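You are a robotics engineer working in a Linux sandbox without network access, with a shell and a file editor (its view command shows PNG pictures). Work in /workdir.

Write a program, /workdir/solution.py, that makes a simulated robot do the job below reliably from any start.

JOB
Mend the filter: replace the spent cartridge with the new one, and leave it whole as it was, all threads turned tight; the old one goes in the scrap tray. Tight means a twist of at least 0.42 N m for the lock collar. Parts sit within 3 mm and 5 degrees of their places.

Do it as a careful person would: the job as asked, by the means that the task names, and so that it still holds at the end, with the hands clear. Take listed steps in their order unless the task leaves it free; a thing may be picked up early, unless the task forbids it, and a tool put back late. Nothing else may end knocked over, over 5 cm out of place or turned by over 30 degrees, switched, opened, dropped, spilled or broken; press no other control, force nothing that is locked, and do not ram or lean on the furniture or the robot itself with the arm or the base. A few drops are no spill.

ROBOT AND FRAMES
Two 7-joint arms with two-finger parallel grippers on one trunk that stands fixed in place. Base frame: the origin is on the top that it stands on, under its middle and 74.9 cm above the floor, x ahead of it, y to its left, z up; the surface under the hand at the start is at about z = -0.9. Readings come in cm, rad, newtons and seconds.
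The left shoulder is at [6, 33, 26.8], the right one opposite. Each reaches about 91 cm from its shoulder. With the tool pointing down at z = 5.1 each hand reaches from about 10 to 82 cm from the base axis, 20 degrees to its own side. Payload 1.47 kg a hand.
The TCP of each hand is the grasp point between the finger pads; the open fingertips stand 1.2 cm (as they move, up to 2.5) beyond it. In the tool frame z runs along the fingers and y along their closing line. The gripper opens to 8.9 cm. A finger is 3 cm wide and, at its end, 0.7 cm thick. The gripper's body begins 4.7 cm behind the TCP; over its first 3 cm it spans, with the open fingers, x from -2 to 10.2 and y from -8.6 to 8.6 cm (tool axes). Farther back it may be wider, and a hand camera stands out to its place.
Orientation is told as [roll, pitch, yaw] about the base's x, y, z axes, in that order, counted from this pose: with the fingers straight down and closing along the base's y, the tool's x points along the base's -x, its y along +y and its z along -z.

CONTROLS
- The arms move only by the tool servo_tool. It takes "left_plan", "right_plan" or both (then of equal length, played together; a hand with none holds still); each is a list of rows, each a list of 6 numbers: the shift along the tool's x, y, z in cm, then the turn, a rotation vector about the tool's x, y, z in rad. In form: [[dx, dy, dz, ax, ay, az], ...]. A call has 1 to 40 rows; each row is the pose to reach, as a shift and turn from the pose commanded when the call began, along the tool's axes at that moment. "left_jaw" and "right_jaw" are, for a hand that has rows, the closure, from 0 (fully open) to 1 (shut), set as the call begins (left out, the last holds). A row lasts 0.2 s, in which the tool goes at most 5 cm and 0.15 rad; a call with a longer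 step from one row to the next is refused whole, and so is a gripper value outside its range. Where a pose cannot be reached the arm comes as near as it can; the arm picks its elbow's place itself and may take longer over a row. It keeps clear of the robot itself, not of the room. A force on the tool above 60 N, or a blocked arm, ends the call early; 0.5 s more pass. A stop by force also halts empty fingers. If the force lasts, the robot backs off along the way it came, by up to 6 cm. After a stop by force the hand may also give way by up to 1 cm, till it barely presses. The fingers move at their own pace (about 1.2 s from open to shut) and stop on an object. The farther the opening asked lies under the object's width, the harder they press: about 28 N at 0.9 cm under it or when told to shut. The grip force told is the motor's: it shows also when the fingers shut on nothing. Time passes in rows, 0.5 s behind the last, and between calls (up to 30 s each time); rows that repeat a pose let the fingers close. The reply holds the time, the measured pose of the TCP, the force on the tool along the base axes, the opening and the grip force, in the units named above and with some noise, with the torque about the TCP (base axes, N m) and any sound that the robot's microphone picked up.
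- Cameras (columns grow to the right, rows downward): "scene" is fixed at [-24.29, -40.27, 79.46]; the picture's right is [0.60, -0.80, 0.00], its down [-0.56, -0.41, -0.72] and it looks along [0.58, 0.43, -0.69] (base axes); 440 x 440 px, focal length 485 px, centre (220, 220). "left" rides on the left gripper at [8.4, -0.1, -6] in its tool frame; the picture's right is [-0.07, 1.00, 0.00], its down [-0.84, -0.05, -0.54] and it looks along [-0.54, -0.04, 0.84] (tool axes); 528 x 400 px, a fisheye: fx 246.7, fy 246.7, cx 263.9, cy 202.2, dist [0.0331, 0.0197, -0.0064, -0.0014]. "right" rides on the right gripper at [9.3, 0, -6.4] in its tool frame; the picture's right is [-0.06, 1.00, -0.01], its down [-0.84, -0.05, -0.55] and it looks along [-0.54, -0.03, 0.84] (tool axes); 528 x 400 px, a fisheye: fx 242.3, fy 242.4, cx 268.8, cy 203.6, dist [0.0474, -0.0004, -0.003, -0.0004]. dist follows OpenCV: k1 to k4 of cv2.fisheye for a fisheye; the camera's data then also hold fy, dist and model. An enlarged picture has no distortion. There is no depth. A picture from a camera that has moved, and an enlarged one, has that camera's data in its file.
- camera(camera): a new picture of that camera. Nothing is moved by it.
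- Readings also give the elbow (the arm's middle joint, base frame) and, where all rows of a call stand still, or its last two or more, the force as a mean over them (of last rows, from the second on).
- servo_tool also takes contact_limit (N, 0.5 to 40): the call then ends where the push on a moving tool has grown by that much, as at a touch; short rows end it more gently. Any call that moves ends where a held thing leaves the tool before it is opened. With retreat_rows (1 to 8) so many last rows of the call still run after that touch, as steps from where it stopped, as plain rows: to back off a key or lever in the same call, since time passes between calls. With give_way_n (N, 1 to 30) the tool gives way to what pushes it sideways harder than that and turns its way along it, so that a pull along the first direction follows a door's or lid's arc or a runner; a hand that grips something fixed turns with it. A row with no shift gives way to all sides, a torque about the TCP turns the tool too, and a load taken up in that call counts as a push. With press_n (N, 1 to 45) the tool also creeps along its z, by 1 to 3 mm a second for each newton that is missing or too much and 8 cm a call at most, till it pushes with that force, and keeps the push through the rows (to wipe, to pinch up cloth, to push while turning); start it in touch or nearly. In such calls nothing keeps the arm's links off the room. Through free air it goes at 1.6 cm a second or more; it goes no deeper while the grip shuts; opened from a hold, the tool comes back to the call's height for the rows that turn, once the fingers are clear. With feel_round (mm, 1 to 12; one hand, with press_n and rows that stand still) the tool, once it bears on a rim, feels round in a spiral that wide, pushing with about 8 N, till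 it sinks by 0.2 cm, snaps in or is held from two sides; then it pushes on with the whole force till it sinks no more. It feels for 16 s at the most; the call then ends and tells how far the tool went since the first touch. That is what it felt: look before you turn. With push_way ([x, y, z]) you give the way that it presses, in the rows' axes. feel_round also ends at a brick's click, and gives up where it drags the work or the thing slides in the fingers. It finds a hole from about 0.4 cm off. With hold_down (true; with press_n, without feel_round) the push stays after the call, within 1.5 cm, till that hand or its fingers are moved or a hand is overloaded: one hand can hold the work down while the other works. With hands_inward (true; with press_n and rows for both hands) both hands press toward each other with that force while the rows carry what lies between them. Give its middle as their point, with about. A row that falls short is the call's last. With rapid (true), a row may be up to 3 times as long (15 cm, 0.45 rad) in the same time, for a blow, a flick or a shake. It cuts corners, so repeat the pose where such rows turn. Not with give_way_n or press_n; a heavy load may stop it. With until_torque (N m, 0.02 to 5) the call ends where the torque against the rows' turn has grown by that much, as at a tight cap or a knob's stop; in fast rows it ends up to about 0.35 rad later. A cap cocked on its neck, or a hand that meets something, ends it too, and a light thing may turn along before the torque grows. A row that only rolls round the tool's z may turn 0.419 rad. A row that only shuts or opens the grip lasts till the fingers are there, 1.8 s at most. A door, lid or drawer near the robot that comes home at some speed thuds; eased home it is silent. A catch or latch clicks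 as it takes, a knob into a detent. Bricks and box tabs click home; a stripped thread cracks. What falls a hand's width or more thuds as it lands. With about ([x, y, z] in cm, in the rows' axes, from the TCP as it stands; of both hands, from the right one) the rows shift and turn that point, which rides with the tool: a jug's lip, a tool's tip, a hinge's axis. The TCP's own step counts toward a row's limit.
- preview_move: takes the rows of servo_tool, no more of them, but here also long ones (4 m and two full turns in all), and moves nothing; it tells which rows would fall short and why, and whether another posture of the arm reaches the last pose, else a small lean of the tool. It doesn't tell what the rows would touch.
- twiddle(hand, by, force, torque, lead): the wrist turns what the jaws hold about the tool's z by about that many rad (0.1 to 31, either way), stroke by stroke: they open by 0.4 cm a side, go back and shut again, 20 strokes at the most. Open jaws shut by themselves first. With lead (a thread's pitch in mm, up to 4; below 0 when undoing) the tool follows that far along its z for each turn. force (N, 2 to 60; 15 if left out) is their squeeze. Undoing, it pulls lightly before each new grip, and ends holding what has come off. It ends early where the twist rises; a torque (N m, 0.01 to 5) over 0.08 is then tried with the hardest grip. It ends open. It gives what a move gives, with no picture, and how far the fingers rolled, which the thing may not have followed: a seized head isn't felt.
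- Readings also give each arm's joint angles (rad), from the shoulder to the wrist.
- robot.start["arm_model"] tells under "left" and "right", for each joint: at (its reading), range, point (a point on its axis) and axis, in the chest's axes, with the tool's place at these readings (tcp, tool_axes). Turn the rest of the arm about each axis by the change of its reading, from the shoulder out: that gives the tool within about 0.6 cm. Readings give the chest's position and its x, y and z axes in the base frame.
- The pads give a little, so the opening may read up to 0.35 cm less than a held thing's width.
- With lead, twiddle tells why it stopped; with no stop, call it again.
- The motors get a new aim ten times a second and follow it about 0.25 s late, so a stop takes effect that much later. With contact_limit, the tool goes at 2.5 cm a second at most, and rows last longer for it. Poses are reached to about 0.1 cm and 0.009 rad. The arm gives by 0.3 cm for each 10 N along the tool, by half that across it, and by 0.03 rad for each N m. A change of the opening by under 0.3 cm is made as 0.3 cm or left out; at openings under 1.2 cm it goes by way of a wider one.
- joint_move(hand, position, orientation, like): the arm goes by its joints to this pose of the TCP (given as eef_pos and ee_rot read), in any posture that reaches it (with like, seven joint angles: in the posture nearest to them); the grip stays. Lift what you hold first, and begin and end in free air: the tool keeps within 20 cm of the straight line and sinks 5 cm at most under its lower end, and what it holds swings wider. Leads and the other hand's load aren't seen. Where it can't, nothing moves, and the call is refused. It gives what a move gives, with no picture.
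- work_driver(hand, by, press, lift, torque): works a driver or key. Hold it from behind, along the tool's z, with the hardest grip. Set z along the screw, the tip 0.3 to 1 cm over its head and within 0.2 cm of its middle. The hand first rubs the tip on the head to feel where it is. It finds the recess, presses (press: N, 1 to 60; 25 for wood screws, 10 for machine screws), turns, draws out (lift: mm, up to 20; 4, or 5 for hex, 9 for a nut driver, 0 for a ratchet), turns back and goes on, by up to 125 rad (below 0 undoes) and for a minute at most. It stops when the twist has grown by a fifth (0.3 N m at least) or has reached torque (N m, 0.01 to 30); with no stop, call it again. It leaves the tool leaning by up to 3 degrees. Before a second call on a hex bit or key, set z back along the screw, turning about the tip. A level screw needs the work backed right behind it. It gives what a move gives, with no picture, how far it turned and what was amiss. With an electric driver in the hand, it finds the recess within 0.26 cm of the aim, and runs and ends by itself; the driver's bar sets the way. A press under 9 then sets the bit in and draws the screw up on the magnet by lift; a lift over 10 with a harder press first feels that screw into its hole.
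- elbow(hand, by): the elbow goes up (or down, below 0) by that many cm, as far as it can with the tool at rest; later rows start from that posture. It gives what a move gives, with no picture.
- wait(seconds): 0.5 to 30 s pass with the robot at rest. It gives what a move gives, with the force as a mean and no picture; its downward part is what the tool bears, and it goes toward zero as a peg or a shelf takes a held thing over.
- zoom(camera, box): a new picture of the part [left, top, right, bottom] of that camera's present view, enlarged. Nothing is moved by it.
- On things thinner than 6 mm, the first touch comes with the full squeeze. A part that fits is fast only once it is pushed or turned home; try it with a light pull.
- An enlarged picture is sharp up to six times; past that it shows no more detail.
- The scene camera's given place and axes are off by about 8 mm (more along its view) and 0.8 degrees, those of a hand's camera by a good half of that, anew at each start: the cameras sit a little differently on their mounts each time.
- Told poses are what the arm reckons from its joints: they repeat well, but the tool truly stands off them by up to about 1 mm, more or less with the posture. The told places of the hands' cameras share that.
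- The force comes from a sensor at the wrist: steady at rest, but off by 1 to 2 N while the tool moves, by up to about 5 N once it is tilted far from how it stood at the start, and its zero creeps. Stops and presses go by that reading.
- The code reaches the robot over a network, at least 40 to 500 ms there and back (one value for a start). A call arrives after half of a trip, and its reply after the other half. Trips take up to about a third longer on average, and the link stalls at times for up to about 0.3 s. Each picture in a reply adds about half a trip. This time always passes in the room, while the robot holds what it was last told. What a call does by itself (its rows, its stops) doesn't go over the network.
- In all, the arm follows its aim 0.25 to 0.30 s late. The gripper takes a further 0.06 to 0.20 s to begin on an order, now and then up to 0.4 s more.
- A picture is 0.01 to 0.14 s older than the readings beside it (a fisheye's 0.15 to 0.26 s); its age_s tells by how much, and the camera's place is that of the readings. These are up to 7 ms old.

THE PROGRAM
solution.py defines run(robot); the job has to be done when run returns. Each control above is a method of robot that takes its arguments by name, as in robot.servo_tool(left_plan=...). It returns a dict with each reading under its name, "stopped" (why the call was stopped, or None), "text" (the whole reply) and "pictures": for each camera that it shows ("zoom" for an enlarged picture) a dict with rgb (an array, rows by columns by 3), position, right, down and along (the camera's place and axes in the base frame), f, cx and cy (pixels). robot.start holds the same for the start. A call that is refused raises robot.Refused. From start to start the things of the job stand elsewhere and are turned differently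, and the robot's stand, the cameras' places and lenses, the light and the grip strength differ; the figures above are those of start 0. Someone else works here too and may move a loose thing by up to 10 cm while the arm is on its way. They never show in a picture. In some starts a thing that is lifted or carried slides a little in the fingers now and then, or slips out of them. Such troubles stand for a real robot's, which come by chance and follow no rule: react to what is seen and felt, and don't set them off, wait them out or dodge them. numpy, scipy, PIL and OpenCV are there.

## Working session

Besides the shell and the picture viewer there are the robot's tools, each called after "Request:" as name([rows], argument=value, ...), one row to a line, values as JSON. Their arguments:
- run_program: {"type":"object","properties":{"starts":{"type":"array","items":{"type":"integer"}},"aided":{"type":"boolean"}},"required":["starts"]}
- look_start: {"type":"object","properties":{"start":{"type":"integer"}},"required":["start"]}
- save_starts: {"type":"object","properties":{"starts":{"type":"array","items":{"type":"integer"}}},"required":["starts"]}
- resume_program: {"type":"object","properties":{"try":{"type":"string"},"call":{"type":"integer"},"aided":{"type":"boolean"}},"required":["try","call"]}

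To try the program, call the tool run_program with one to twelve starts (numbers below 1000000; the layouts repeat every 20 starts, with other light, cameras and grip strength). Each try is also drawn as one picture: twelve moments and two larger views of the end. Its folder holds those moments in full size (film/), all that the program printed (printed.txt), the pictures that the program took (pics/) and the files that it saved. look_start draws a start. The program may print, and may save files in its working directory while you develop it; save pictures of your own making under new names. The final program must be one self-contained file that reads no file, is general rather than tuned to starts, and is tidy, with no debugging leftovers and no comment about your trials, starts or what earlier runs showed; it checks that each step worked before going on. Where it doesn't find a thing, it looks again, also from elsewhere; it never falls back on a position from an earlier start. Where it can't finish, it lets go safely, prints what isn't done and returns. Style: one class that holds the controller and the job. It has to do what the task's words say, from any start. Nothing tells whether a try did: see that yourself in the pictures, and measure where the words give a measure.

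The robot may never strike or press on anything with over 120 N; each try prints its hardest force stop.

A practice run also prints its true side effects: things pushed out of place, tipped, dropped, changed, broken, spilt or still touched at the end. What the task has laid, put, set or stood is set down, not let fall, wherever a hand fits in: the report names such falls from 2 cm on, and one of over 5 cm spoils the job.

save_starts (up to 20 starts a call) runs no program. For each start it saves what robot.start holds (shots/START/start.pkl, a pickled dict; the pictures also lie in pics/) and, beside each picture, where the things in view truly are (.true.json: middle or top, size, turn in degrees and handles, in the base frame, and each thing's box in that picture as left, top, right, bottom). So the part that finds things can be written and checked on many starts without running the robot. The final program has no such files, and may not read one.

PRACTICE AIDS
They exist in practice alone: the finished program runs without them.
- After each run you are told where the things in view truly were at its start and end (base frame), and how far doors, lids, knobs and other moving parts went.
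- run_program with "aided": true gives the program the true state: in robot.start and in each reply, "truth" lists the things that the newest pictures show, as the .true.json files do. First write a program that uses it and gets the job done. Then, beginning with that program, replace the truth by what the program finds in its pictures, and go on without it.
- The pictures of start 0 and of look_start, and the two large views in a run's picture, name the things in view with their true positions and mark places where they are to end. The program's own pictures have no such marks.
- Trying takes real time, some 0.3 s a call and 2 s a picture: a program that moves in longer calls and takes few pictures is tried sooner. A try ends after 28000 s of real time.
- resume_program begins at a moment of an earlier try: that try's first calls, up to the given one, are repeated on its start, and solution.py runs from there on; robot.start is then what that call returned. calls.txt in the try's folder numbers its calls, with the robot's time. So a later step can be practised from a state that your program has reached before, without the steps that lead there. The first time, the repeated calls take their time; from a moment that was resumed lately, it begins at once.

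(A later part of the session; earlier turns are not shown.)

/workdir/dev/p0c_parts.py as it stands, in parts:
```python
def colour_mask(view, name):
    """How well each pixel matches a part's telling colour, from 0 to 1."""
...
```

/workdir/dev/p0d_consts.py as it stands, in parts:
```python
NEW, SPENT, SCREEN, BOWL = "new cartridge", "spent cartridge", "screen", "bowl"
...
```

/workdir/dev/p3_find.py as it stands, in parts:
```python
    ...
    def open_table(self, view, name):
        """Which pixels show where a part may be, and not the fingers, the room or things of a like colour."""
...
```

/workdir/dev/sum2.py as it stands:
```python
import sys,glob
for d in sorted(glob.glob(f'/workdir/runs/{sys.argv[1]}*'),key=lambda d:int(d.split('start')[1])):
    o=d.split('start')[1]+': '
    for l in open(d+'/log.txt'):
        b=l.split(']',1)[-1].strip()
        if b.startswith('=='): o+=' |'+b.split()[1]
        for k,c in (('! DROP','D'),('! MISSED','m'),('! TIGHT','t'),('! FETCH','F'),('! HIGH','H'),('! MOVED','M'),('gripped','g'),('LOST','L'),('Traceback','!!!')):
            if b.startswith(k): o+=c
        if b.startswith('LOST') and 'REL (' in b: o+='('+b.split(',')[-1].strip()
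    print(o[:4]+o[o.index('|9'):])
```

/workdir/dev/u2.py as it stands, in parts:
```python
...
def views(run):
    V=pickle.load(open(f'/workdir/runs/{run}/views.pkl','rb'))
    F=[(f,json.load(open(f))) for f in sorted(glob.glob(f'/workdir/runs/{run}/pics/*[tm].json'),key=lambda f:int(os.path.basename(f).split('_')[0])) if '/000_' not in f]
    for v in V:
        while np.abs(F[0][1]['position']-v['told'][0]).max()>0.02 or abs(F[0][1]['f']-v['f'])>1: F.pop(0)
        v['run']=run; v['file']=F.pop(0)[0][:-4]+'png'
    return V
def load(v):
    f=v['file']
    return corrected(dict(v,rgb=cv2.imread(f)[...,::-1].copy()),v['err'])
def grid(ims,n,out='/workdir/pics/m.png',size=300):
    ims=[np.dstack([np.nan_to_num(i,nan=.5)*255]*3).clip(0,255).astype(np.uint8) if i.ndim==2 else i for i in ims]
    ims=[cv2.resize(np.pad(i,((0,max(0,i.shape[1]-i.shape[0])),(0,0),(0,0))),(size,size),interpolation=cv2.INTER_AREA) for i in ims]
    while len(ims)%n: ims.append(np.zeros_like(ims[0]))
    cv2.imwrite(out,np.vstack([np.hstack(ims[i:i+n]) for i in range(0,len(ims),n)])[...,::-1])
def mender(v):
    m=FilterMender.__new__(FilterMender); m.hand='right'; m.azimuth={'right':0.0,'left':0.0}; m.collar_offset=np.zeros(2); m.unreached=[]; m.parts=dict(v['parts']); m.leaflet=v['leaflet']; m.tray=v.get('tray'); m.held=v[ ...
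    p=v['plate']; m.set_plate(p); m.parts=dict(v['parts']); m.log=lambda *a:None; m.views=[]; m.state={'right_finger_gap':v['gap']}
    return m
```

Request:
run_program(starts=[100,101,104,106,108,109,110,111,112,113], aided=true)

```text
start 100: the program ran to its end; ended at 458 s after 282 calls; force stops 0; side effects: none; picture: runs/034_start100/film.png
truly, at the start (base frame, cm): new cartridge middle [22.2, -19.1, 3.7], turned -70.0 degrees; filter bowl middle [20.7, -5.0, 9.7], turned -104.0 degrees; lock collar middle [20.7, -5.0, 4.4], turned -104.0 degrees; scrap top [37.8, 16.5, -0.5], turned -76.0 degrees; leaflet middle [46.2, -24.3, 12.6], turned -115.0 degrees; scrap tray middle [37.8, 16.5, 0.6], turned -76.0 degrees
truly, at the end (base frame, cm): new cartridge middle [22.2, -19.1, 3.7], turned -70.0 degrees; sediment screen middle [35.9, 0.2, 0.6], turned 173.0 degrees; filter bowl middle [20.8, 10.2, 4.4], turned -104.0 degrees; lock collar middle [20.7, 10.1, 0.1], turned 55.0 degrees; spent cartridge middle [10.2, -10.9, 3.7], turned -113.0 degrees; scrap top [37.8, 16.5, -0.5], turned -76.0 degrees; leaflet middle [46.2, -24.3, 12.6], turned -115.0 degrees
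Stopped: the spent cartridge couldn't be put in its place. Not done: put the spent cartridge in the scrap tray; put the new cartridge in; put the screen back; put the bowl back; screw the lock collar tight.

start 101: the program ran to its end; ended at 720 s after 434 calls; force stops 0; side effects: none; picture: runs/034_start101/film.png
truly, at the start (base frame, cm): new cartridge middle [25.8, -5.4, 3.7], turned 171.0 degrees; filter bowl middle [24.1, 2.9, 9.2], turned -84.0 degrees; lock collar middle [24.1, 2.9, 4.3], turned -84.0 degrees; scrap top [25.6, 22.2, 0.0], turned -104.0 degrees; leaflet middle [50.4, 3.7, 12.6], turned -97.0 degrees; scrap tray middle [25.6, 22.2, 1.1], turned -104.0 degrees
truly, at the end (base frame, cm): new cartridge middle [24.1, 2.9, 7.4], turned 93.0 degrees; filter bowl middle [24.1, 2.9, 9.2], turned -152.0 degrees; lock collar middle [24.1, 2.9, 5.0], turned 61.0 degrees; spent cartridge middle [25.7, 23.0, 1.7], turned 6.0 degrees; scrap top [25.7, 22.5, 0.0], turned -103.0 degrees; leaflet middle [50.4, 3.7, 12.6], turned -97.0 degrees; scrap tray middle [25.7, 22.5, 1.1], turned -103.0 degrees
Stopped: enough. Not done: screw the lock collar tight.

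start 104: the program ran to its end; ended at 775 s after 383 calls; force stops 0; side effects: none; picture: runs/034_start104/film.png
truly, at the start (base frame, cm): new cartridge middle [30.1, -12.3, 4.1], turned 24.0 degrees; filter bowl middle [28.6, -1.1, 10.2], turned -98.0 degrees; lock collar middle [28.6, -1.1, 4.8], turned -98.0 degrees; scrap top [27.3, 19.9, 0.0], turned -55.0 degrees; scrap tray middle [27.3, 19.9, 1.0], turned -55.0 degrees; leaflet middle [49.2, -15.4, 13.2], turned -110.0 degrees
truly, at the end (base frame, cm): new cartridge middle [28.6, -1.1, 8.2], turned -93.0 degrees; filter bowl middle [28.6, -1.2, 10.2], turned -99.0 degrees; lock collar middle [28.6, -1.1, 5.6], turned 143.0 degrees; spent cartridge middle [27.2, 20.0, 4.5], turned -102.0 degrees; scrap top [27.3, 19.9, 0.0], turned -55.0 degrees; leaflet middle [49.2, -15.4, 13.2], turned -110.0 degrees; scrap tray middle [27.3, 19.9, 1.0], turned -55.0 degrees
Stopped: enough. Not done: screw the lock collar tight.

start 106: the program ran to its end; ended at 384 s after 203 calls; force stops 0; side effects: sf spent was dropped, not set down; picture: runs/034_start106/film.png
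truly, at the start (base frame, cm): new cartridge middle [19.1, -5.2, 3.2], turned -146.0 degrees; filter bowl middle [29.4, 10.0, 8.8], turned -87.0 degrees; lock collar middle [29.4, 10.0, 3.9], turned -87.0 degrees; scrap top [29.0, 32.7, -0.6], turned -85.0 degrees; leaflet middle [59.6, 11.6, 12.0], turned -76.0 degrees; scrap tray middle [29.0, 32.7, 0.6], turned -85.0 degrees
truly, at the end (base frame, cm): new cartridge middle [19.1, -5.2, 3.2], turned -146.0 degrees; sediment screen middle [16.0, 5.6, 0.4], turned -107.0 degrees; filter bowl middle [35.5, -3.4, 3.9], turned -85.0 degrees; lock collar middle [35.5, -3.4, 0.0], turned 99.0 degrees; spent cartridge middle [10.2, 26.1, 0.7], turned 126.0 degrees; scrap top [29.0, 32.7, -0.6], turned -85.0 degrees; scrap tray middle [29.0, 32.7, 0.6], turned -85.0 degrees
Stopped: the spent cartridge wasn't found. Not done: put the spent cartridge in the scrap tray; put the new cartridge in; put the screen back; put the bowl back; screw the lock collar tight.

start 108: the program ran to its end; ended at 461 s after 258 calls; force stops 0; side effects: none; picture: runs/034_start108/film.png
truly, at the start (base frame, cm): new cartridge middle [39.5, -7.2, 3.6], turned 115.0 degrees; filter bowl middle [27.3, 13.2, 9.2], turned -79.0 degrees; lock collar middle [27.3, 13.2, 4.2], turned -79.0 degrees; scrap top [23.6, 32.7, -0.2], turned -97.0 degrees; leaflet middle [60.8, 8.3, 13.0], turned -70.0 degrees; scrap tray middle [23.6, 32.7, 0.9], turned -97.0 degrees
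truly, at the end (base frame, cm): new cartridge middle [27.3, 13.2, 7.4], turned 59.0 degrees; sediment screen middle [44.4, 14.7, 0.8], turned 146.0 degrees; filter bowl middle [21.3, -0.3, 4.2], turned -88.0 degrees; lock collar middle [21.3, -0.3, 0.3], turned -99.0 degrees; spent cartridge middle [23.7, 32.8, 4.0], turned -163.0 degrees; scrap top [23.6, 32.7, -0.2], turned -97.0 degrees; scrap tray middle [23.6, 32.7, 0.9], turned -97.0 degrees
Stopped: the screen wasn't found. Not done: put the screen back; put the bowl back; screw the lock collar tight.

start 109: the program ran to its end; ended at 396 s after 204 calls; force stops 0; side effects: none; picture: runs/034_start109/film.png
truly, at the start (base frame, cm): new cartridge middle [33.3, -17.9, 3.9], turned -5.0 degrees; filter bowl middle [30.8, -8.4, 10.1], turned -94.0 degrees; lock collar middle [30.8, -8.4, 4.7], turned -94.0 degrees; scrap top [28.9, 8.7, -0.3], turned -70.0 degrees; scrap tray middle [28.9, 8.7, 0.7], turned -70.0 degrees; leaflet middle [56.9, -20.2, 12.8], turned -96.0 degrees
truly, at the end (base frame, cm): new cartridge middle [30.6, -38.8, 1.2], turned -34.0 degrees; filter bowl middle [15.8, -8.3, 4.7], turned -71.0 degrees; lock collar middle [15.8, -8.3, 0.4], turned 17.0 degrees; spent cartridge middle [30.8, -8.3, 8.1], turned -94.0 degrees; scrap top [28.9, 8.7, -0.3], turned -70.0 degrees; leaflet middle [56.9, -20.2, 12.8], turned -96.0 degrees
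Stopped: the screen wasn't found. Not done: take the screen off; put the spent cartridge in the scrap tray; put the new cartridge in; put the screen back; put the bowl back; screw the lock collar tight.

start 110: the program ran to its end; ended at 734 s after 377 calls; force stops 1, the hardest at 60 N; side effects: none; picture: runs/034_start110/film.png
truly, at the start (base frame, cm): new cartridge middle [37.8, -8.8, 4.6], turned 22.0 degrees; filter bowl middle [31.0, -3.4, 10.9], turned -94.0 degrees; lock collar middle [31.0, -3.4, 5.3], turned -94.0 degrees; scrap top [35.1, 24.6, 0.2], turned -62.0 degrees; leaflet middle [62.1, -15.4, 13.5], turned -91.0 degrees; scrap tray middle [35.1, 24.6, 1.4], turned -62.0 degrees
truly, at the end (base frame, cm): new cartridge middle [31.0, -3.3, 8.8], turned 15.0 degrees; filter bowl middle [31.0, -3.2, 10.9], turned -121.0 degrees; lock collar middle [31.0, -3.3, 5.3], turned -138.0 degrees; spent cartridge middle [35.2, 24.5, 5.0], turned -98.0 degrees; scrap top [35.1, 24.6, 0.2], turned -62.0 degrees; leaflet middle [62.1, -15.4, 13.5], turned -91.0 degrees; scrap tray middle [35.1, 24.6, 1.4], turned -62.0 degrees
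Stopped: enough. Not done: screw the lock collar tight.

start 111: the program ran to its end; ended at 719 s after 357 calls; force stops 0; side effects: none; picture: runs/034_start111/film.png
truly, at the start (base frame, cm): new cartridge middle [39.1, -3.8, 4.5], turned -116.0 degrees; filter bowl middle [29.2, 8.4, 10.5], turned -83.0 degrees; lock collar middle [29.2, 8.4, 5.2], turned -83.0 degrees; scrap top [27.2, 33.2, 0.3], turned -82.0 degrees; leaflet middle [56.4, 15.4, 12.9], turned -84.0 degrees; scrap tray middle [27.2, 33.2, 1.4], turned -82.0 degrees
truly, at the end (base frame, cm): new cartridge middle [29.2, 8.4, 8.6], turned -97.0 degrees; filter bowl middle [29.1, 8.4, 10.5], turned -74.0 degrees; lock collar middle [29.2, 8.4, 6.1], turned 16.0 degrees; spent cartridge middle [27.2, 33.2, 4.8], turned -115.0 degrees; scrap top [27.2, 33.2, 0.3], turned -82.0 degrees; leaflet middle [56.4, 15.4, 12.9], turned -84.0 degrees; scrap tray middle [27.2, 33.2, 1.4], turned -82.0 degrees
Stopped: enough. Not done: screw the lock collar tight.

start 112: the program ran to its end; ended at 562 s after 309 calls; force stops 0; side effects: none; picture: runs/034_start112/film.png
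truly, at the start (base frame, cm): new cartridge middle [42.3, -13.2, 4.3], turned 95.0 degrees; filter bowl middle [33.7, -2.7, 10.4], turned -83.0 degrees; lock collar middle [33.7, -2.7, 5.0], turned -83.0 degrees; scrap top [25.2, 15.3, 0.2], turned -68.0 degrees; scrap tray middle [25.2, 15.3, 1.3], turned -68.0 degrees; leaflet middle [65.9, 5.9, 13.0], turned -75.0 degrees
truly, at the end (base frame, cm): new cartridge middle [33.7, -2.7, 8.4], turned 111.0 degrees; filter bowl middle [33.6, -2.7, 10.4], turned -95.0 degrees; lock collar middle [33.7, -2.7, 5.9], turned -94.0 degrees; spent cartridge middle [25.3, 15.2, 4.7], turned -81.0 degrees; scrap top [25.2, 15.4, 0.2], turned -68.0 degrees; scrap tray middle [25.2, 15.4, 1.3], turned -68.0 degrees; leaflet middle [65.9, 5.9, 13.0], turned -75.0 degrees
Stopped: enough. Not done: screw the lock collar tight.

start 113: the program ran to its end; ended at 828 s after 413 calls; force stops 0; side effects: none; picture: runs/034_start113/film.png
truly, at the start (base frame, cm): new cartridge middle [30.1, -14.1, 3.8], turned -160.0 degrees; filter bowl middle [31.4, 1.4, 9.5], turned -95.0 degrees; lock collar middle [31.4, 1.4, 4.5], turned -95.0 degrees; scrap top [31.6, 24.2, 0.0], turned -84.0 degrees; scrap tray middle [31.6, 24.2, 1.0], turned -84.0 degrees; leaflet middle [66.9, 7.2, 12.2], turned -88.0 degrees
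truly, at the end (base frame, cm): new cartridge middle [31.4, 1.4, 7.7], turned -145.0 degrees; filter bowl middle [31.4, 1.4, 9.5], turned -18.0 degrees; lock collar middle [31.4, 1.4, 5.4], turned 104.0 degrees; spent cartridge middle [31.5, 24.3, 4.2], turned -89.0 degrees; scrap top [31.6, 24.2, 0.0], turned -84.0 degrees; scrap tray middle [31.6, 24.2, 1.0], turned -84.0 degrees; leaflet middle [66.9, 7.2, 12.2], turned -88.0 degrees
Stopped: enough. Not done: screw the lock collar tight.
```

```bash
cd /workdir && python3 dev/sum2.py 034; for s in 100 108; do echo ==== $s; grep -v '^\[[0-9]* [0-9]*\]      [0-9]' runs/034_start$s/log.txt | tail -70 | cut -c1-200; done
```

```text
100:|9 |8 |7g |6gDL(180)g |5g
101:|9gDL(90)g |8 |7g |6g |5gDL(90)g |4ggDL(90)gg |3gDL(0)mg |2g |1
104:|9 |8 |7g |6g |5g |4gDL(90)mggg |3g |2g |1
106:|9 |8 |7g |6g |5gDL(90)
108:|9 |8 |7g |6g |5gHHHHHH |4HgDML(90)gg |3
109:|9gDL(90)g |8 |7g |6gDLM
110:|9 |8t |7g |6gDL(0)g |5g |4gDL(90)gg |3gDL(90)ggg |2gMMM |1
111:|9gDL(0)g |8 |7g |6g |5gH |4gDL(0)g |3gDL(180)Mggg |2g |1
112:|9g |8 |7g |6g |5g |4gDL(0)g |3g |2gDL(96)gg |1
113:|9 |8 |7g |6g |5g |4gDL(0)MggMmgg |3MgDL(0)g |2gDL(96)ggg |1
==== 100
[204 367]   elbow -18.24 [  6.41 -51.61  50.  ] [ 1.36 -0.77 -0.96  3.11  0.63  0.01 -1.59] [-0.01  0.    0.  ] None
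[205 370]       T sediment screen [35.8, 0.2, 4.3] tilt 90 [2.2, 6.5]
[206 370]    carried [35.57 -1.45  5.2 ] F [ 0.2 -0.9  0.2] gap 2.91 24.0 REL (array([-0.08,  0.01, -0.05]), 90)
[208 375]       T sediment screen [35.8, 0.2, 0.7] tilt 90 [-1.4, 2.9]
[208 375]   short [35.52 -1.42 -2.13  1.44 -1.07] [35.57 -1.45  1.62  1.43 -1.07] stopped in row 17 (right hand): TOUCH
[209 375]    lowered [35.57 -1.45  1.62] F [ 0.5 -0.9  0.3] gap 2.91 24.5 REL (array([-0.1 ,  0.  , -0.04]), 90)
[209 375]   left 0.39
[213 379] == 5 put the spent cartridge in the scrap tray call 212
[214 382]   elbow -26.38 [ 27.99 -34.6   46.79] [ 2.98 -0.67 -2.77  2.62 -1.16 -0.89 -0.22] [0.09 0.03 0.1 ] None
[216 387]   elbow 14.49 [  7.1  -25.8   55.69] [ 2.12  0.11 -1.11  2.15 -3.01 -0.95  2.69] [0.03 0.03 0.03] None
[220 393]    gripped [20.77 -4.95  8.96] F [ 0.3 -0.6  0.2] gap 3.81 23.3 REL (array([ 0.  ,  0.02, -0.06]), 0)
[221 397]       T spent cartridge [20.8, -4.9, 12.4] tilt 0 [7.8, 17.0]
[223 398]    carry [20.79 -4.92 13.56] F [ 0.5 -0.7 -0.3] gap 3.81 23.8 REL (array([-0.02,  0.01, -0.06]), 0)
[224 401]       T spent cartridge [36.7, 14.4, 13.0] tilt 0 [8.4, 17.5]
[224 401]   short [37.54 15.36 14.16  1.44  0.  ] [36.75 14.35 14.13  1.44 -0.  ] None
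[225 402]       T spent cartridge [36.8, 14.3, 13.1] tilt 0 [8.5, 17.7]
[225 402]   short [37.54 15.37 14.16  1.44  0.  ] [36.82 14.28 14.25  1.44 -0.01] None
[226 403]   short [37.54 15.37 14.17  1.44  0.  ] [36.78 14.38 14.35  1.44 -0.01] None
[227 403]    carried [36.78 14.38 14.35] F [ 0.3 -0.1 -0.8] gap 3.81 23.6 REL (array([-0.04,  0.01, -0.07]), 0)
[229 404]    carry [36.79 14.36 14.33] F [ 0.3 -0.3 -0.7] gap 3.81 23.3 REL (array([-0.02,  0.  , -0.09]), 0)
[230 406]       T spent cartridge [36.9, 14.5, 13.3] tilt 1 [8.7, 17.9]
[230 406]   short [37.52 15.37 14.16  0.99  0.  ] [36.95 14.46 14.41  1.33 -0.02] None
[231 407]   short [37.52 15.36 14.17  0.99  0.  ] [36.94 14.6  14.42  1.22 -0.02] None
[232 408]       T spent cartridge [37.0, 14.8, 13.4] tilt 1 [8.8, 18.0]
[232 408]   short [37.52 15.37 14.17  0.99  0.  ] [37.   14.74 14.52  1.16 -0.03] None
[233 408]    carried [37.   14.74 14.52] F [-0.1 -0.8  0. ] gap 3.81 23.3 REL (array([-0.02, -0.03, -0.1 ]), 1)
[235 409]    carry [37.   14.74 14.53] F [ 0.  -0.7 -0.1] gap 3.81 23.3 REL (array([-0.02, -0.03, -0.09]), 1)
[236 410]       T spent cartridge [37.1, 14.7, 13.6] tilt 2 [9.0, 18.2]
[236 410]   short [37.56 15.37 14.16  1.89  0.  ] [37.09 14.67 14.75  1.28 -0.03] None
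[237 412]   short [37.56 15.36 14.16  1.89  0.  ] [37.04 14.64 14.72  1.41 -0.03] None
[238 413]   short [37.56 15.36 14.16  1.89  0.  ] [37.07 14.79 14.78  1.53 -0.03] None
[239 413]    carried [37.07 14.79 14.78] F [ 0.7 -0.5 -0.3] gap 3.81 23.5 REL (array([-0.07,  0.02, -0.04]), 2)
[241 414]    carry [37.08 14.78 14.79] F [ 0.3 -0.5 -0.6] gap 3.81 23.5 REL (array([-0.07,  0.  , -0.03]), 2)
[242 415]       T spent cartridge [37.0, 14.7, 13.7] tilt 2 [9.1, 18.3]
[242 415]   short [37.58 15.37 14.16  2.34  0.  ] [36.96 14.66 14.85  1.65 -0.03] None
[243 416]   short [37.58 15.37 14.16  2.34  0.  ] [37.04 14.6  14.84  1.76 -0.03] None
[244 418]   short [37.57 15.38 14.16  2.34  0.  ] [36.97 14.61 14.85  1.82 -0.03] None
[245 418]    carried [36.97 14.61 14.85] F [ 0.2 -0.4 -0.4] gap 3.81 23.4 REL (array([-0.01,  0.05, -0.07]), 2)
[247 419]    carry [36.99 14.59 14.84] F [ 0.2 -0.3 -0.5] gap 3.81 23.8 REL (array([ 0.02,  0.03, -0.08]), 2)
[248 420]   short [37.59 15.39 14.16  2.79  0.  ] [37.01 14.53 14.91  1.88 -0.03] None
[249 421]   short [37.59 15.39 14.16  2.79  0.  ] [37.05 14.45 14.88  1.95 -0.03] None
[250 422]       T spent cartridge [37.0, 14.5, 13.9] tilt 2 [9.3, 18.5]
[250 422]   short [37.59 15.39 14.16  2.79  0.  ] [37.06 14.46 15.03  2.07 -0.03] None
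[251 422]    carried [37.06 14.46 15.03] F [ 0.2 -0.4 -0.8] gap 3.81 23.5 REL (array([-0.07,  0.04, -0.09]), 2)
[253 423]    carry [37.06 14.46 15.02] F [ 0.1 -0.4 -0.7] gap 3.81 23.7 REL (array([-0.07,  0.04, -0.1 ]), 2)
[254 425]   short [37.51 15.39 14.17  0.54  0.  ] [37.02 14.49 15.12  1.89 -0.03] None
[255 426]       T spent cartridge [37.1, 14.6, 13.9] tilt 2 [9.3, 18.5]
[255 426]   short [37.5  15.38 14.16  0.54  0.  ] [37.12 14.6  15.07  1.62 -0.04] None
[256 428]   short [37.51 15.38 14.17  0.54  0.  ] [37.14 14.62 15.09  1.35 -0.03] None
[257 428]    carried [37.14 14.62 15.09] F [ 0.3 -0.8 -0.3] gap 3.81 23.4 REL (array([-0.09,  0.05, -0.03]), 2)
[259 429]    carry [37.13 14.6  15.08] F [ 0.6 -0.6 -0.5] gap 3.81 24.0 REL (array([-0.09, -0.04, -0.04]), 2)
[260 430]       T spent cartridge [37.1, 14.8, 14.0] tilt 2 [9.4, 18.6]
[260 430]   short [37.5  15.41 14.17  0.09  0.  ] [37.05 14.79 15.15  1.04 -0.04] None
[261 432]   short [37.5  15.4  14.17  0.09  0.  ] [37.05 14.72 15.18  0.8  -0.03] None
[262 433]       T spent cartridge [37.0, 14.7, 13.9] tilt 2 [9.3, 18.5]
[262 433]   short [37.5  15.4  14.17  0.09  0.  ] [36.95 14.67 15.03  0.74 -0.03] None
[263 433]    carried [36.95 14.67 15.03] F [ 0.2 -0.3 -0.5] gap 3.81 23.8 REL (array([-0.03,  0.01, -0.09]), 2)
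[265 434]    carry [36.95 14.68 15.03] F [ 0.4 -0.5 -0.4] gap 3.81 22.9 REL (array([-0.04,  0.02, -0.09]), 2)
[266 435]   short [37.5  15.42 14.16 -0.36  0.  ] [36.89 14.5  15.03  0.68 -0.04] None
[267 436]       T spent cartridge [36.9, 14.4, 13.9] tilt 2 [9.3, 18.5]
[267 436]   short [37.5  15.43 14.17 -0.36  0.  ] [36.84 14.36 15.01  0.66 -0.04] None
[268 437]   short [37.51 15.42 14.16 -0.36  0.  ] [36.85 14.28 14.91  0.63 -0.04] None
[269 437]    carried [36.85 14.28 14.91] F [ 0.2 -0.3 -0.7] gap 3.81 23.0 REL (array([-0.05,  0.01, -0.11]), 2)
[271 438]    carry [36.82 14.29 14.94] F [ 0.2 -0.3 -0.6] gap 3.81 22.9 REL (array([-0.03,  0.04, -0.08]), 2)
[272 443]       T spent cartridge [10.3, -11.0, 7.7] tilt 0 [3.2, 12.3]
[273 443]    carried [ 10.28 -11.01   8.89] F [ 0.  -0.8 -0.3] gap 3.81 23.2 REL (array([-0.03,  0.02, -0.03]), 0)
[275 449]       T spent cartridge [10.2, -10.9, 3.7] tilt 0 [-0.9, 8.2]
[275 449]   short [ 10.2  -10.93   1.46   1.23   0.  ] [ 10.24 -10.96   4.81   1.24   0.  ] stopped in row 20 (right hand): TOUCH
[276 449]    lowered [ 10.24 -10.96   4.81] F [ 0.4 -0.7  0.1] gap 3.81 23.4 REL (array([-0.  , -0.05, -0.11]), 0)
[276 449]   left -0.0
==== 108
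[163 316]   tray {'middle': array([23.63, 32.78]), 'turn': np.float64(1.4326661505357567), 'half': array([6.46, 6.31]), 'floor': np.float64(-0.29740087734199705), 'top': np.float64(2.552599122658003)}
[164 316]    carry [23.53 32.59 14.14] F [ 0.2  0.2 -0.9] gap 3.52 23.4 REL (array([-0.02, -0.02,  0.02]), 0)
[164 316] ! HIGH 30.13
[165 321]       T spent cartridge [23.7, 32.8, 8.8] tilt 0 [4.6, 13.1]
[166 321]    carried [23.68 32.76 10.11] F [ 0.   0.  -0.9] gap 3.52 23.8 REL (array([ 0.01,  0.07, -0.01]), 0)
[168 327]       T spent cartridge [23.7, 32.8, 4.0] tilt 0 [-0.2, 8.2]
[168 327]   short [23.64 32.79  2.09  0.26  0.  ] [23.71 32.84  5.25  0.26 -0.  ] stopped in row 21 (right hand): TOUCH
[169 327]    lowered [23.71 32.84  5.25] F [ 0.4 -0.3  0.1] gap 3.52 24.0 REL (array([-0.02,  0.04,  0.03]), 0)
[169 327]   left 0.1
[174 331]   tray {'middle': array([23.54, 32.78]), 'turn': np.float64(1.4380139111626904), 'half': array([6.45, 6.43]), 'floor': np.float64(-0.29740087734199705), 'top': np.float64(2.552599122658003)}
[174 331] == 4 put the new cartridge in call 173
[174 331] ! HIGH 31.04
[176 337]   fit new cartridge 40 0.26 [39.54 -7.12 -0.65] [ 0.   -0.    0.96]
[180 345]    gripped [39.51 -7.13  4.86] F [ 0.4  0.4 -0.3] gap 3.48 23.2 REL (array([-0.03, -0.03, -0.02]), 0)
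[181 347]       T new cartridge [39.5, -7.1, 6.0] tilt 0 [1.8, 10.3]
[183 348]    carry [39.52 -7.15  7.32] F [ 0.3  0.1 -0.9] gap 3.48 24.1 REL (array([-0.04, -0.05,  0.04]), 0)
[184 350]       T new cartridge [37.1, -3.0, 11.8] tilt 0 [7.5, 16.0]
[184 350] ! DROP new cartridge [37.11 -3.07 13.04  0.21  0.  ]
[185 351]       T new cartridge [34.7, 2.4, 1.1] tilt 90 [-1.3, 3.5]
[185 351]       T sediment screen [44.2, 14.2, 0.8] tilt 0 [-0.7, 2.2]
[185 351] ! MOVED sediment screen [37.9, 4.2, 0.8] [44.2, 14.2, 0.8] 0 hand [37.1  -3.07 13.09]
[186 351]       T new cartridge [34.5, 2.3, 1.1] tilt 90 [-1.4, 3.6]
[186 351]       T sediment screen [44.4, 14.7, 0.8] tilt 0 [-0.7, 2.2]
[186 351]    carried [37.11 -3.09 13.08] F [ 0.7  0.1 -0.4] gap 4.56 0.0 REL (array([-1.42, -5.86, 10.68]), 90)
[187 352]       T new cartridge [34.3, 2.3, 1.1] tilt 90 [-1.4, 3.6]
[188 352]    LOST [37.11 -3.09 13.07] F [ 0.8  0.  -0.1] gap 2.56 0.1 REL (array([-1.62, -5.9 , 10.67]), 90)
[191 356]   fit new cartridge 45 0.39 [35.31 -1.62  1.13] [-0.22  0.93  0.  ]
[193 360]   fit new cartridge 46 0.43 [35.26 -1.74  1.13] [-0.23  0.93  0.  ]
[197 368]    gripped [34.14  2.65  2.79] F [ 1.5 -1.   0.3] gap 3.52 24.3 REL (array([-0.11, -0.05,  0.09]), 90)
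[198 370]       T new cartridge [34.2, 2.3, 3.5] tilt 90 [1.0, 6.0]
[200 371]    carry [34.16  2.67  5.21] F [ 1.5 -0.9 -0.4] gap 3.52 24.0 REL (array([-0.03, -0.05,  0.07]), 90)
[201 376]       T new cartridge [32.5, -16.8, 7.5] tilt 1 [3.2, 11.7]
[202 376]    carried [ 32.8  -18.48   7.89] F [-3.7  1.1 -0.9] gap 3.52 24.4 REL (array([-0.04,  0.01,  0.08]), 1)
[204 381]       T new cartridge [32.5, -16.8, 3.6] tilt 0 [-0.7, 7.8]
[204 381]   short [ 32.75 -18.46   0.54   1.75  -1.07] [ 32.74 -18.47   3.98   1.75  -1.07] stopped in row 19 (right hand): TOUCH
[205 381]    lowered [ 32.74 -18.47   3.98] F [-3.4  0.2  0.5] gap 3.52 24.7 REL (array([-0.05,  0.07,  0.06]), 0)
[205 381]   left 0.09
[211 388]   fit new cartridge 52 0.4 [ 32.42 -16.91  -0.65] [-0.    0.    0.96]
[215 396]    gripped [ 32.43 -16.89   4.83] F [ 0.4  0.3 -0.1] gap 3.52 24.3 REL (array([ 0.11, -0.02, -0.02]), 0)
[216 398]       T new cartridge [32.4, -16.8, 6.0] tilt 0 [1.8, 10.3]
[218 399]    carry [ 32.41 -16.91   7.28] F [ 0.7  0.2 -0.8] gap 3.52 23.7 REL (array([0.12, 0.01, 0.03]), 0)
[219 404]       T new cartridge [27.4, 13.2, 11.7] tilt 0 [7.4, 15.9]
[220 404]    carried [27.49 13.13 12.93] F [ 0.6  0.6 -0.9] gap 3.52 24.3 REL (array([ 0.09, -0.08, -0.02]), 0)
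[222 408]       T new cartridge [27.4, 13.3, 8.3] tilt 0 [4.1, 12.5]
[222 408]   short [27.45 13.18  5.46  1.74  0.  ] [27.5  13.18  9.57  1.74 -0.  ] stopped in row 14 (right hand): TOUCH
[223 408]    lowered [27.5  13.18  9.57] F [-0.2  0.1 -0.2] gap 3.52 24.2 REL (array([ 0.14, -0.08,  0.02]), 0)
[223 408]   left 0.9
[225 414]       T new cartridge [27.4, 13.2, 7.4] tilt 0 [3.2, 11.6]
[225 414]   short [27.5  13.18  9.57  1.74 -0.  ] [27.42 13.11  8.65  1.74 -0.  ] None
[225 414]   pressed 6 [-0.03 -0.07 -0.02  0.   -0.  ] [-0.6 -0.2  6.2]
[226 418]   pressed 2 [-0.03 -0.06 -0.02  0.   -0.  ] [-0.1 -0.1  2.1]
[227 418]    seated [27.42 13.12  8.65] F [-0.1 -0.1  2.1] gap 3.52 24.9 REL (array([ 0.11, -0.1 , -0.  ]), 0)
[233 428]   short [27.45 13.17 11.1   1.74  0.  ] [27.49 13.14 14.07  1.74 -0.  ] stopped in row 12 (right hand): TOUCH
[234 429]   top -0.02
[234 429] == 3 put the screen back call 233
[236 432]   fit screen 59 0.0 [40.28  4.16 -0.65] [-0.   -0.    0.96]
[237 432]   fit screen 60 -1.0 None None
[239 438]   fit screen 61 0.02 [43.81 13.68  0.74] [0.59 0.76 0.  ]
[240 438]   fit screen 62 -1.0 None None
[242 441]   fit screen 63 0.0 [40.08  6.19 -0.65] [ 0.   -0.    0.96]
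[243 441]   fit screen 64 -1.0 None None
[244 443]   elbow 8.54 [ -3.19 -35.91  55.01] [ 0.49 -0.49  0.35  2.03  0.16  1.58 -2.3 ] [ 0.02 -0.02  0.  ] None
[246 445]   fit screen 65 0.0 [39.53  4.59 -0.65] [-0.   -0.    0.96]
[247 445]   fit screen 66 -1.0 None None
[249 450]   fit screen 67 0.0 [36.38  5.3  -0.65] [ 0.   -0.    0.96]
[250 450]   fit screen 68 -1.0 None None
[252 454]   fit screen 69 0.0 [38.9   3.55 -0.65] [-0.   -0.    0.96]
[253 454]   fit screen 70 -1.0 None None
[255 458]   fit screen 71 0.0 [35.16  6.08 -0.65] [ 0.   -0.    0.96]
[256 458]   fit screen 72 -1.0 None None
```

```bash
cd /workdir && cat dev/p0c_parts.py; cat > /tmp/a.py <<'E'
exec(open('/workdir/dev/u2.py').read())
V=views('034_start108'); ims=[]
for i in (59,60,61,62,64,66):
    v=load(V[i]); m=mender(V[i]); k=colour_mask(v,SCREEN); f=m.open_table(v,SCREEN)
    ims+=[v['rgb'],k,f]
grid(ims,6,size=300)
E
python3 /tmp/a.py
```

```text
def colour_mask(view, name):
    """How well each pixel matches a part's telling colour, from 0 to 1."""
    red, blue, light = tones(view)
    margins = {NEW: (blue - red - 0.25, blue - 0.1),
               SPENT: (red - blue - 0.25, -blue - 0.6 * red),
               SCREEN: (-red - 0.22, -red - 2.0 * blue),
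               BOWL: ((-light - 1.0) / 3.0, 0.3 - red + blue)}[name]
    return np.clip(0.5 + np.minimum(*margins) / 0.1, 0.0, 1.0)


def round_points(view, spots, feet, axes):
    """Spots (height, radius, angle from the camera's side) on a round part, for each of several feet and axes.

    A part's axis is as long as the scale of the filter."""
    side = np.cross(axes, view["position"] - feet)
    side /= np.linalg.norm(side, axis=1, keepdims=True)
    frames = np.stack([axes, np.cross(side, axes), side * np.linalg.norm(axes[0])], axis=1)
    return feet[:, None] + np.c_[spots[:, 0], spots[:, 1:2] * heading(spots[:, 2]).T] @ frames


def visible_spots(view, shape, foot, axis):
    """The spots of a part that the camera sees: on its surface, with their colours, and on its edges, with their ways."""
    eye = view["position"] - foot
    eye = np.array([eye @ axis, np.linalg.norm(np.cross(eye, axis)), 0.0]) / (axis @ axis)
    surface, edges = [], []
    for start, end in zip(shape, shape[1:]):
        count = int(np.ceil(np.linalg.norm((end - start)[:2]) / 0.35))
        for height, radius, _ in np.linspace(start, end, 2 * count + 1)[1::2]:
            surface += [(height, radius, angle, end[2]) for angle in np.linspace(-3.0, 3.0, int(9 * radius) + 1)]
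            if abs(end[1] - start[1]) < 0.05:
                grazing = np.arccos(min(radius / eye[1], 1.0))
                edges += [(height, radius, sign * grazing, 0.02, 0.0, 0.0) for sign in (1, -1)]
        edges += [(*end[:2], angle, 0.0, 0.0, 0.02) for angle in np.linspace(-3.0, 3.0, int(16 * end[1]))]

    def seen(spots):
        points = np.c_[spots[:, 0], (spots[:, 1:2] + 0.04) * heading(spots[:, 2]).T]
        sight = points + np.geomspace(0.005, 0.6, 16)[:, None, None] * (eye - points)
        inside = np.linalg.norm(sight[..., 1:], axis=2) < np.interp(sight[..., 0], shape[:, 0], shape[:, 1])
        return spots[~inside.any(axis=0)]

    return seen(np.array(surface)), seen(np.array(edges))


def slopes(view, blur):
    """The gradients of the picture's three colours, across and down."""
    light = cv2.GaussianBlur(np.log(view["rgb"].astype(np.float32) + 20.0), (0, 0), blur)
    return [cv2.Sobel(light, -1, *way) * blur / 8.0 for way in ((1, 0), (0, 1))]


def agreement(view, mask, gradients, spots, feet, axes):
    """How well the picture agrees with a part at each of several places: in colour and in edges, each 1 at best."""
    def pixels(spots):
        return project(view, round_points(view, spots, feet, axes).reshape(-1, 3)).reshape(len(feet), -1, 2).astype(np.float32)

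    surface, edges = spots
    coloured, plain = surface[:, 3] > 0, surface[:, 3] < 0
    colour = cv2.remap(mask, pixels(surface), None, cv2.INTER_LINEAR) @ (coloured / (coloured.sum() + 1) - plain / (plain.sum() + 1))
    places = pixels(edges)
    ways = pixels(edges[:, :3] + edges[:, 3:]) - places
    ways /= np.linalg.norm(ways, axis=2, keepdims=True) + 1e-6
    right, down = (cv2.remap(gradient, places, None, cv2.INTER_LINEAR) for gradient in gradients)
    across = np.linalg.norm(right * ways[..., 1:] - down * ways[..., :1], axis=2)
    along = np.linalg.norm(right * ways[..., :1] + down * ways[..., 1:], axis=2)
    return colour, (np.maximum(across - 2.0 * along, 0.0) / (across + 0.04)).mean(axis=1)


def fit_part(view, mask, shape, place, start):
    """Searches round an [x, y] or [x, y, azimuth], which place() turns into a foot and axis. Gives the best score and these."""
    chance, spread = np.random.default_rng(0), np.array([2.0, 2.0, 0.9])[:len(start)]
    values = start + np.r_[np.zeros((1, len(start))), chance.uniform(-1.0, 1.0, (100 * len(start), len(start)))] * spread
    pixel = np.linalg.norm(place(values)[0][0] - view["position"]) / view["f"]
    for blur, shrink in ((0.12, 0.25), (0.1, 0.12), (0.07, 0.06), (0.05, 0.03), (0.035, 0.015), (0.035, 0.0)):
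        feet, axes = place(values)
        spots = visible_spots(view, shape, feet[0], axes[0])
        colour, edges = agreement(view, mask, slopes(view, max(blur / pixel, 0.7)), spots, feet, axes)
        best = np.argsort(-edges - 0.5 * colour)[:10]
        values = np.r_[values[best], chance.normal(np.repeat(values[best], 5 * len(start), axis=0), shrink * spread)]
    fit_part.last = colour[best[0]], edges[best[0]]  #DBG
    return colour[best[0]] * edges[best[0]], feet[best[0]], axes[best[0]]


def turned_right(view, foot, axis):
    """The screen's foot and axis, with its ends swapped if the dark bore isn't at the foot."""
    top = foot + SHAPE[SCREEN][-1, 0] * axis
    foot_seen = (view["position"] - (foot + top) / 2) @ axis < 0.0
    spots = np.array([(0.0, radius, angle) for radius in (0.5, 1.25) for angle in np.linspace(-3.0, 3.0, 20)])
    pixels = project(view, round_points(view, spots, np.array([foot if foot_seen else top]), axis[None])[0])
    bore, rim = np.median(cv2.remap(tones(view)[2], pixels.reshape(2, -1, 2).astype(np.float32), None, cv2.INTER_LINEAR), axis=1)
    turned_right.last = rim - bore  #DBG
    return (foot, axis) if (rim - bore > 0.8) == foot_seen else (top, -axis)


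def colour_patches(view, mask, z):
    """The places, at the height z, of the mask's patches that are of a part's size, largest first."""
    _, _, boxes, pixels = cv2.connectedComponentsWithStats(cv2.morphologyEx((mask > 0.5).astype(np.uint8), cv2.MORPH_OPEN, disc(1)))
    if len(pixels) < 2:
        return []
    places = on_level(view, pixels[1:], z)
    areas = boxes[1:, 4] * (np.linalg.norm(places - view["position"], axis=1) / view["f"]) ** 2
    return [places[index] for index in np.argsort(-areas) if 1.0 < areas[index] < 60.0][:4]
```

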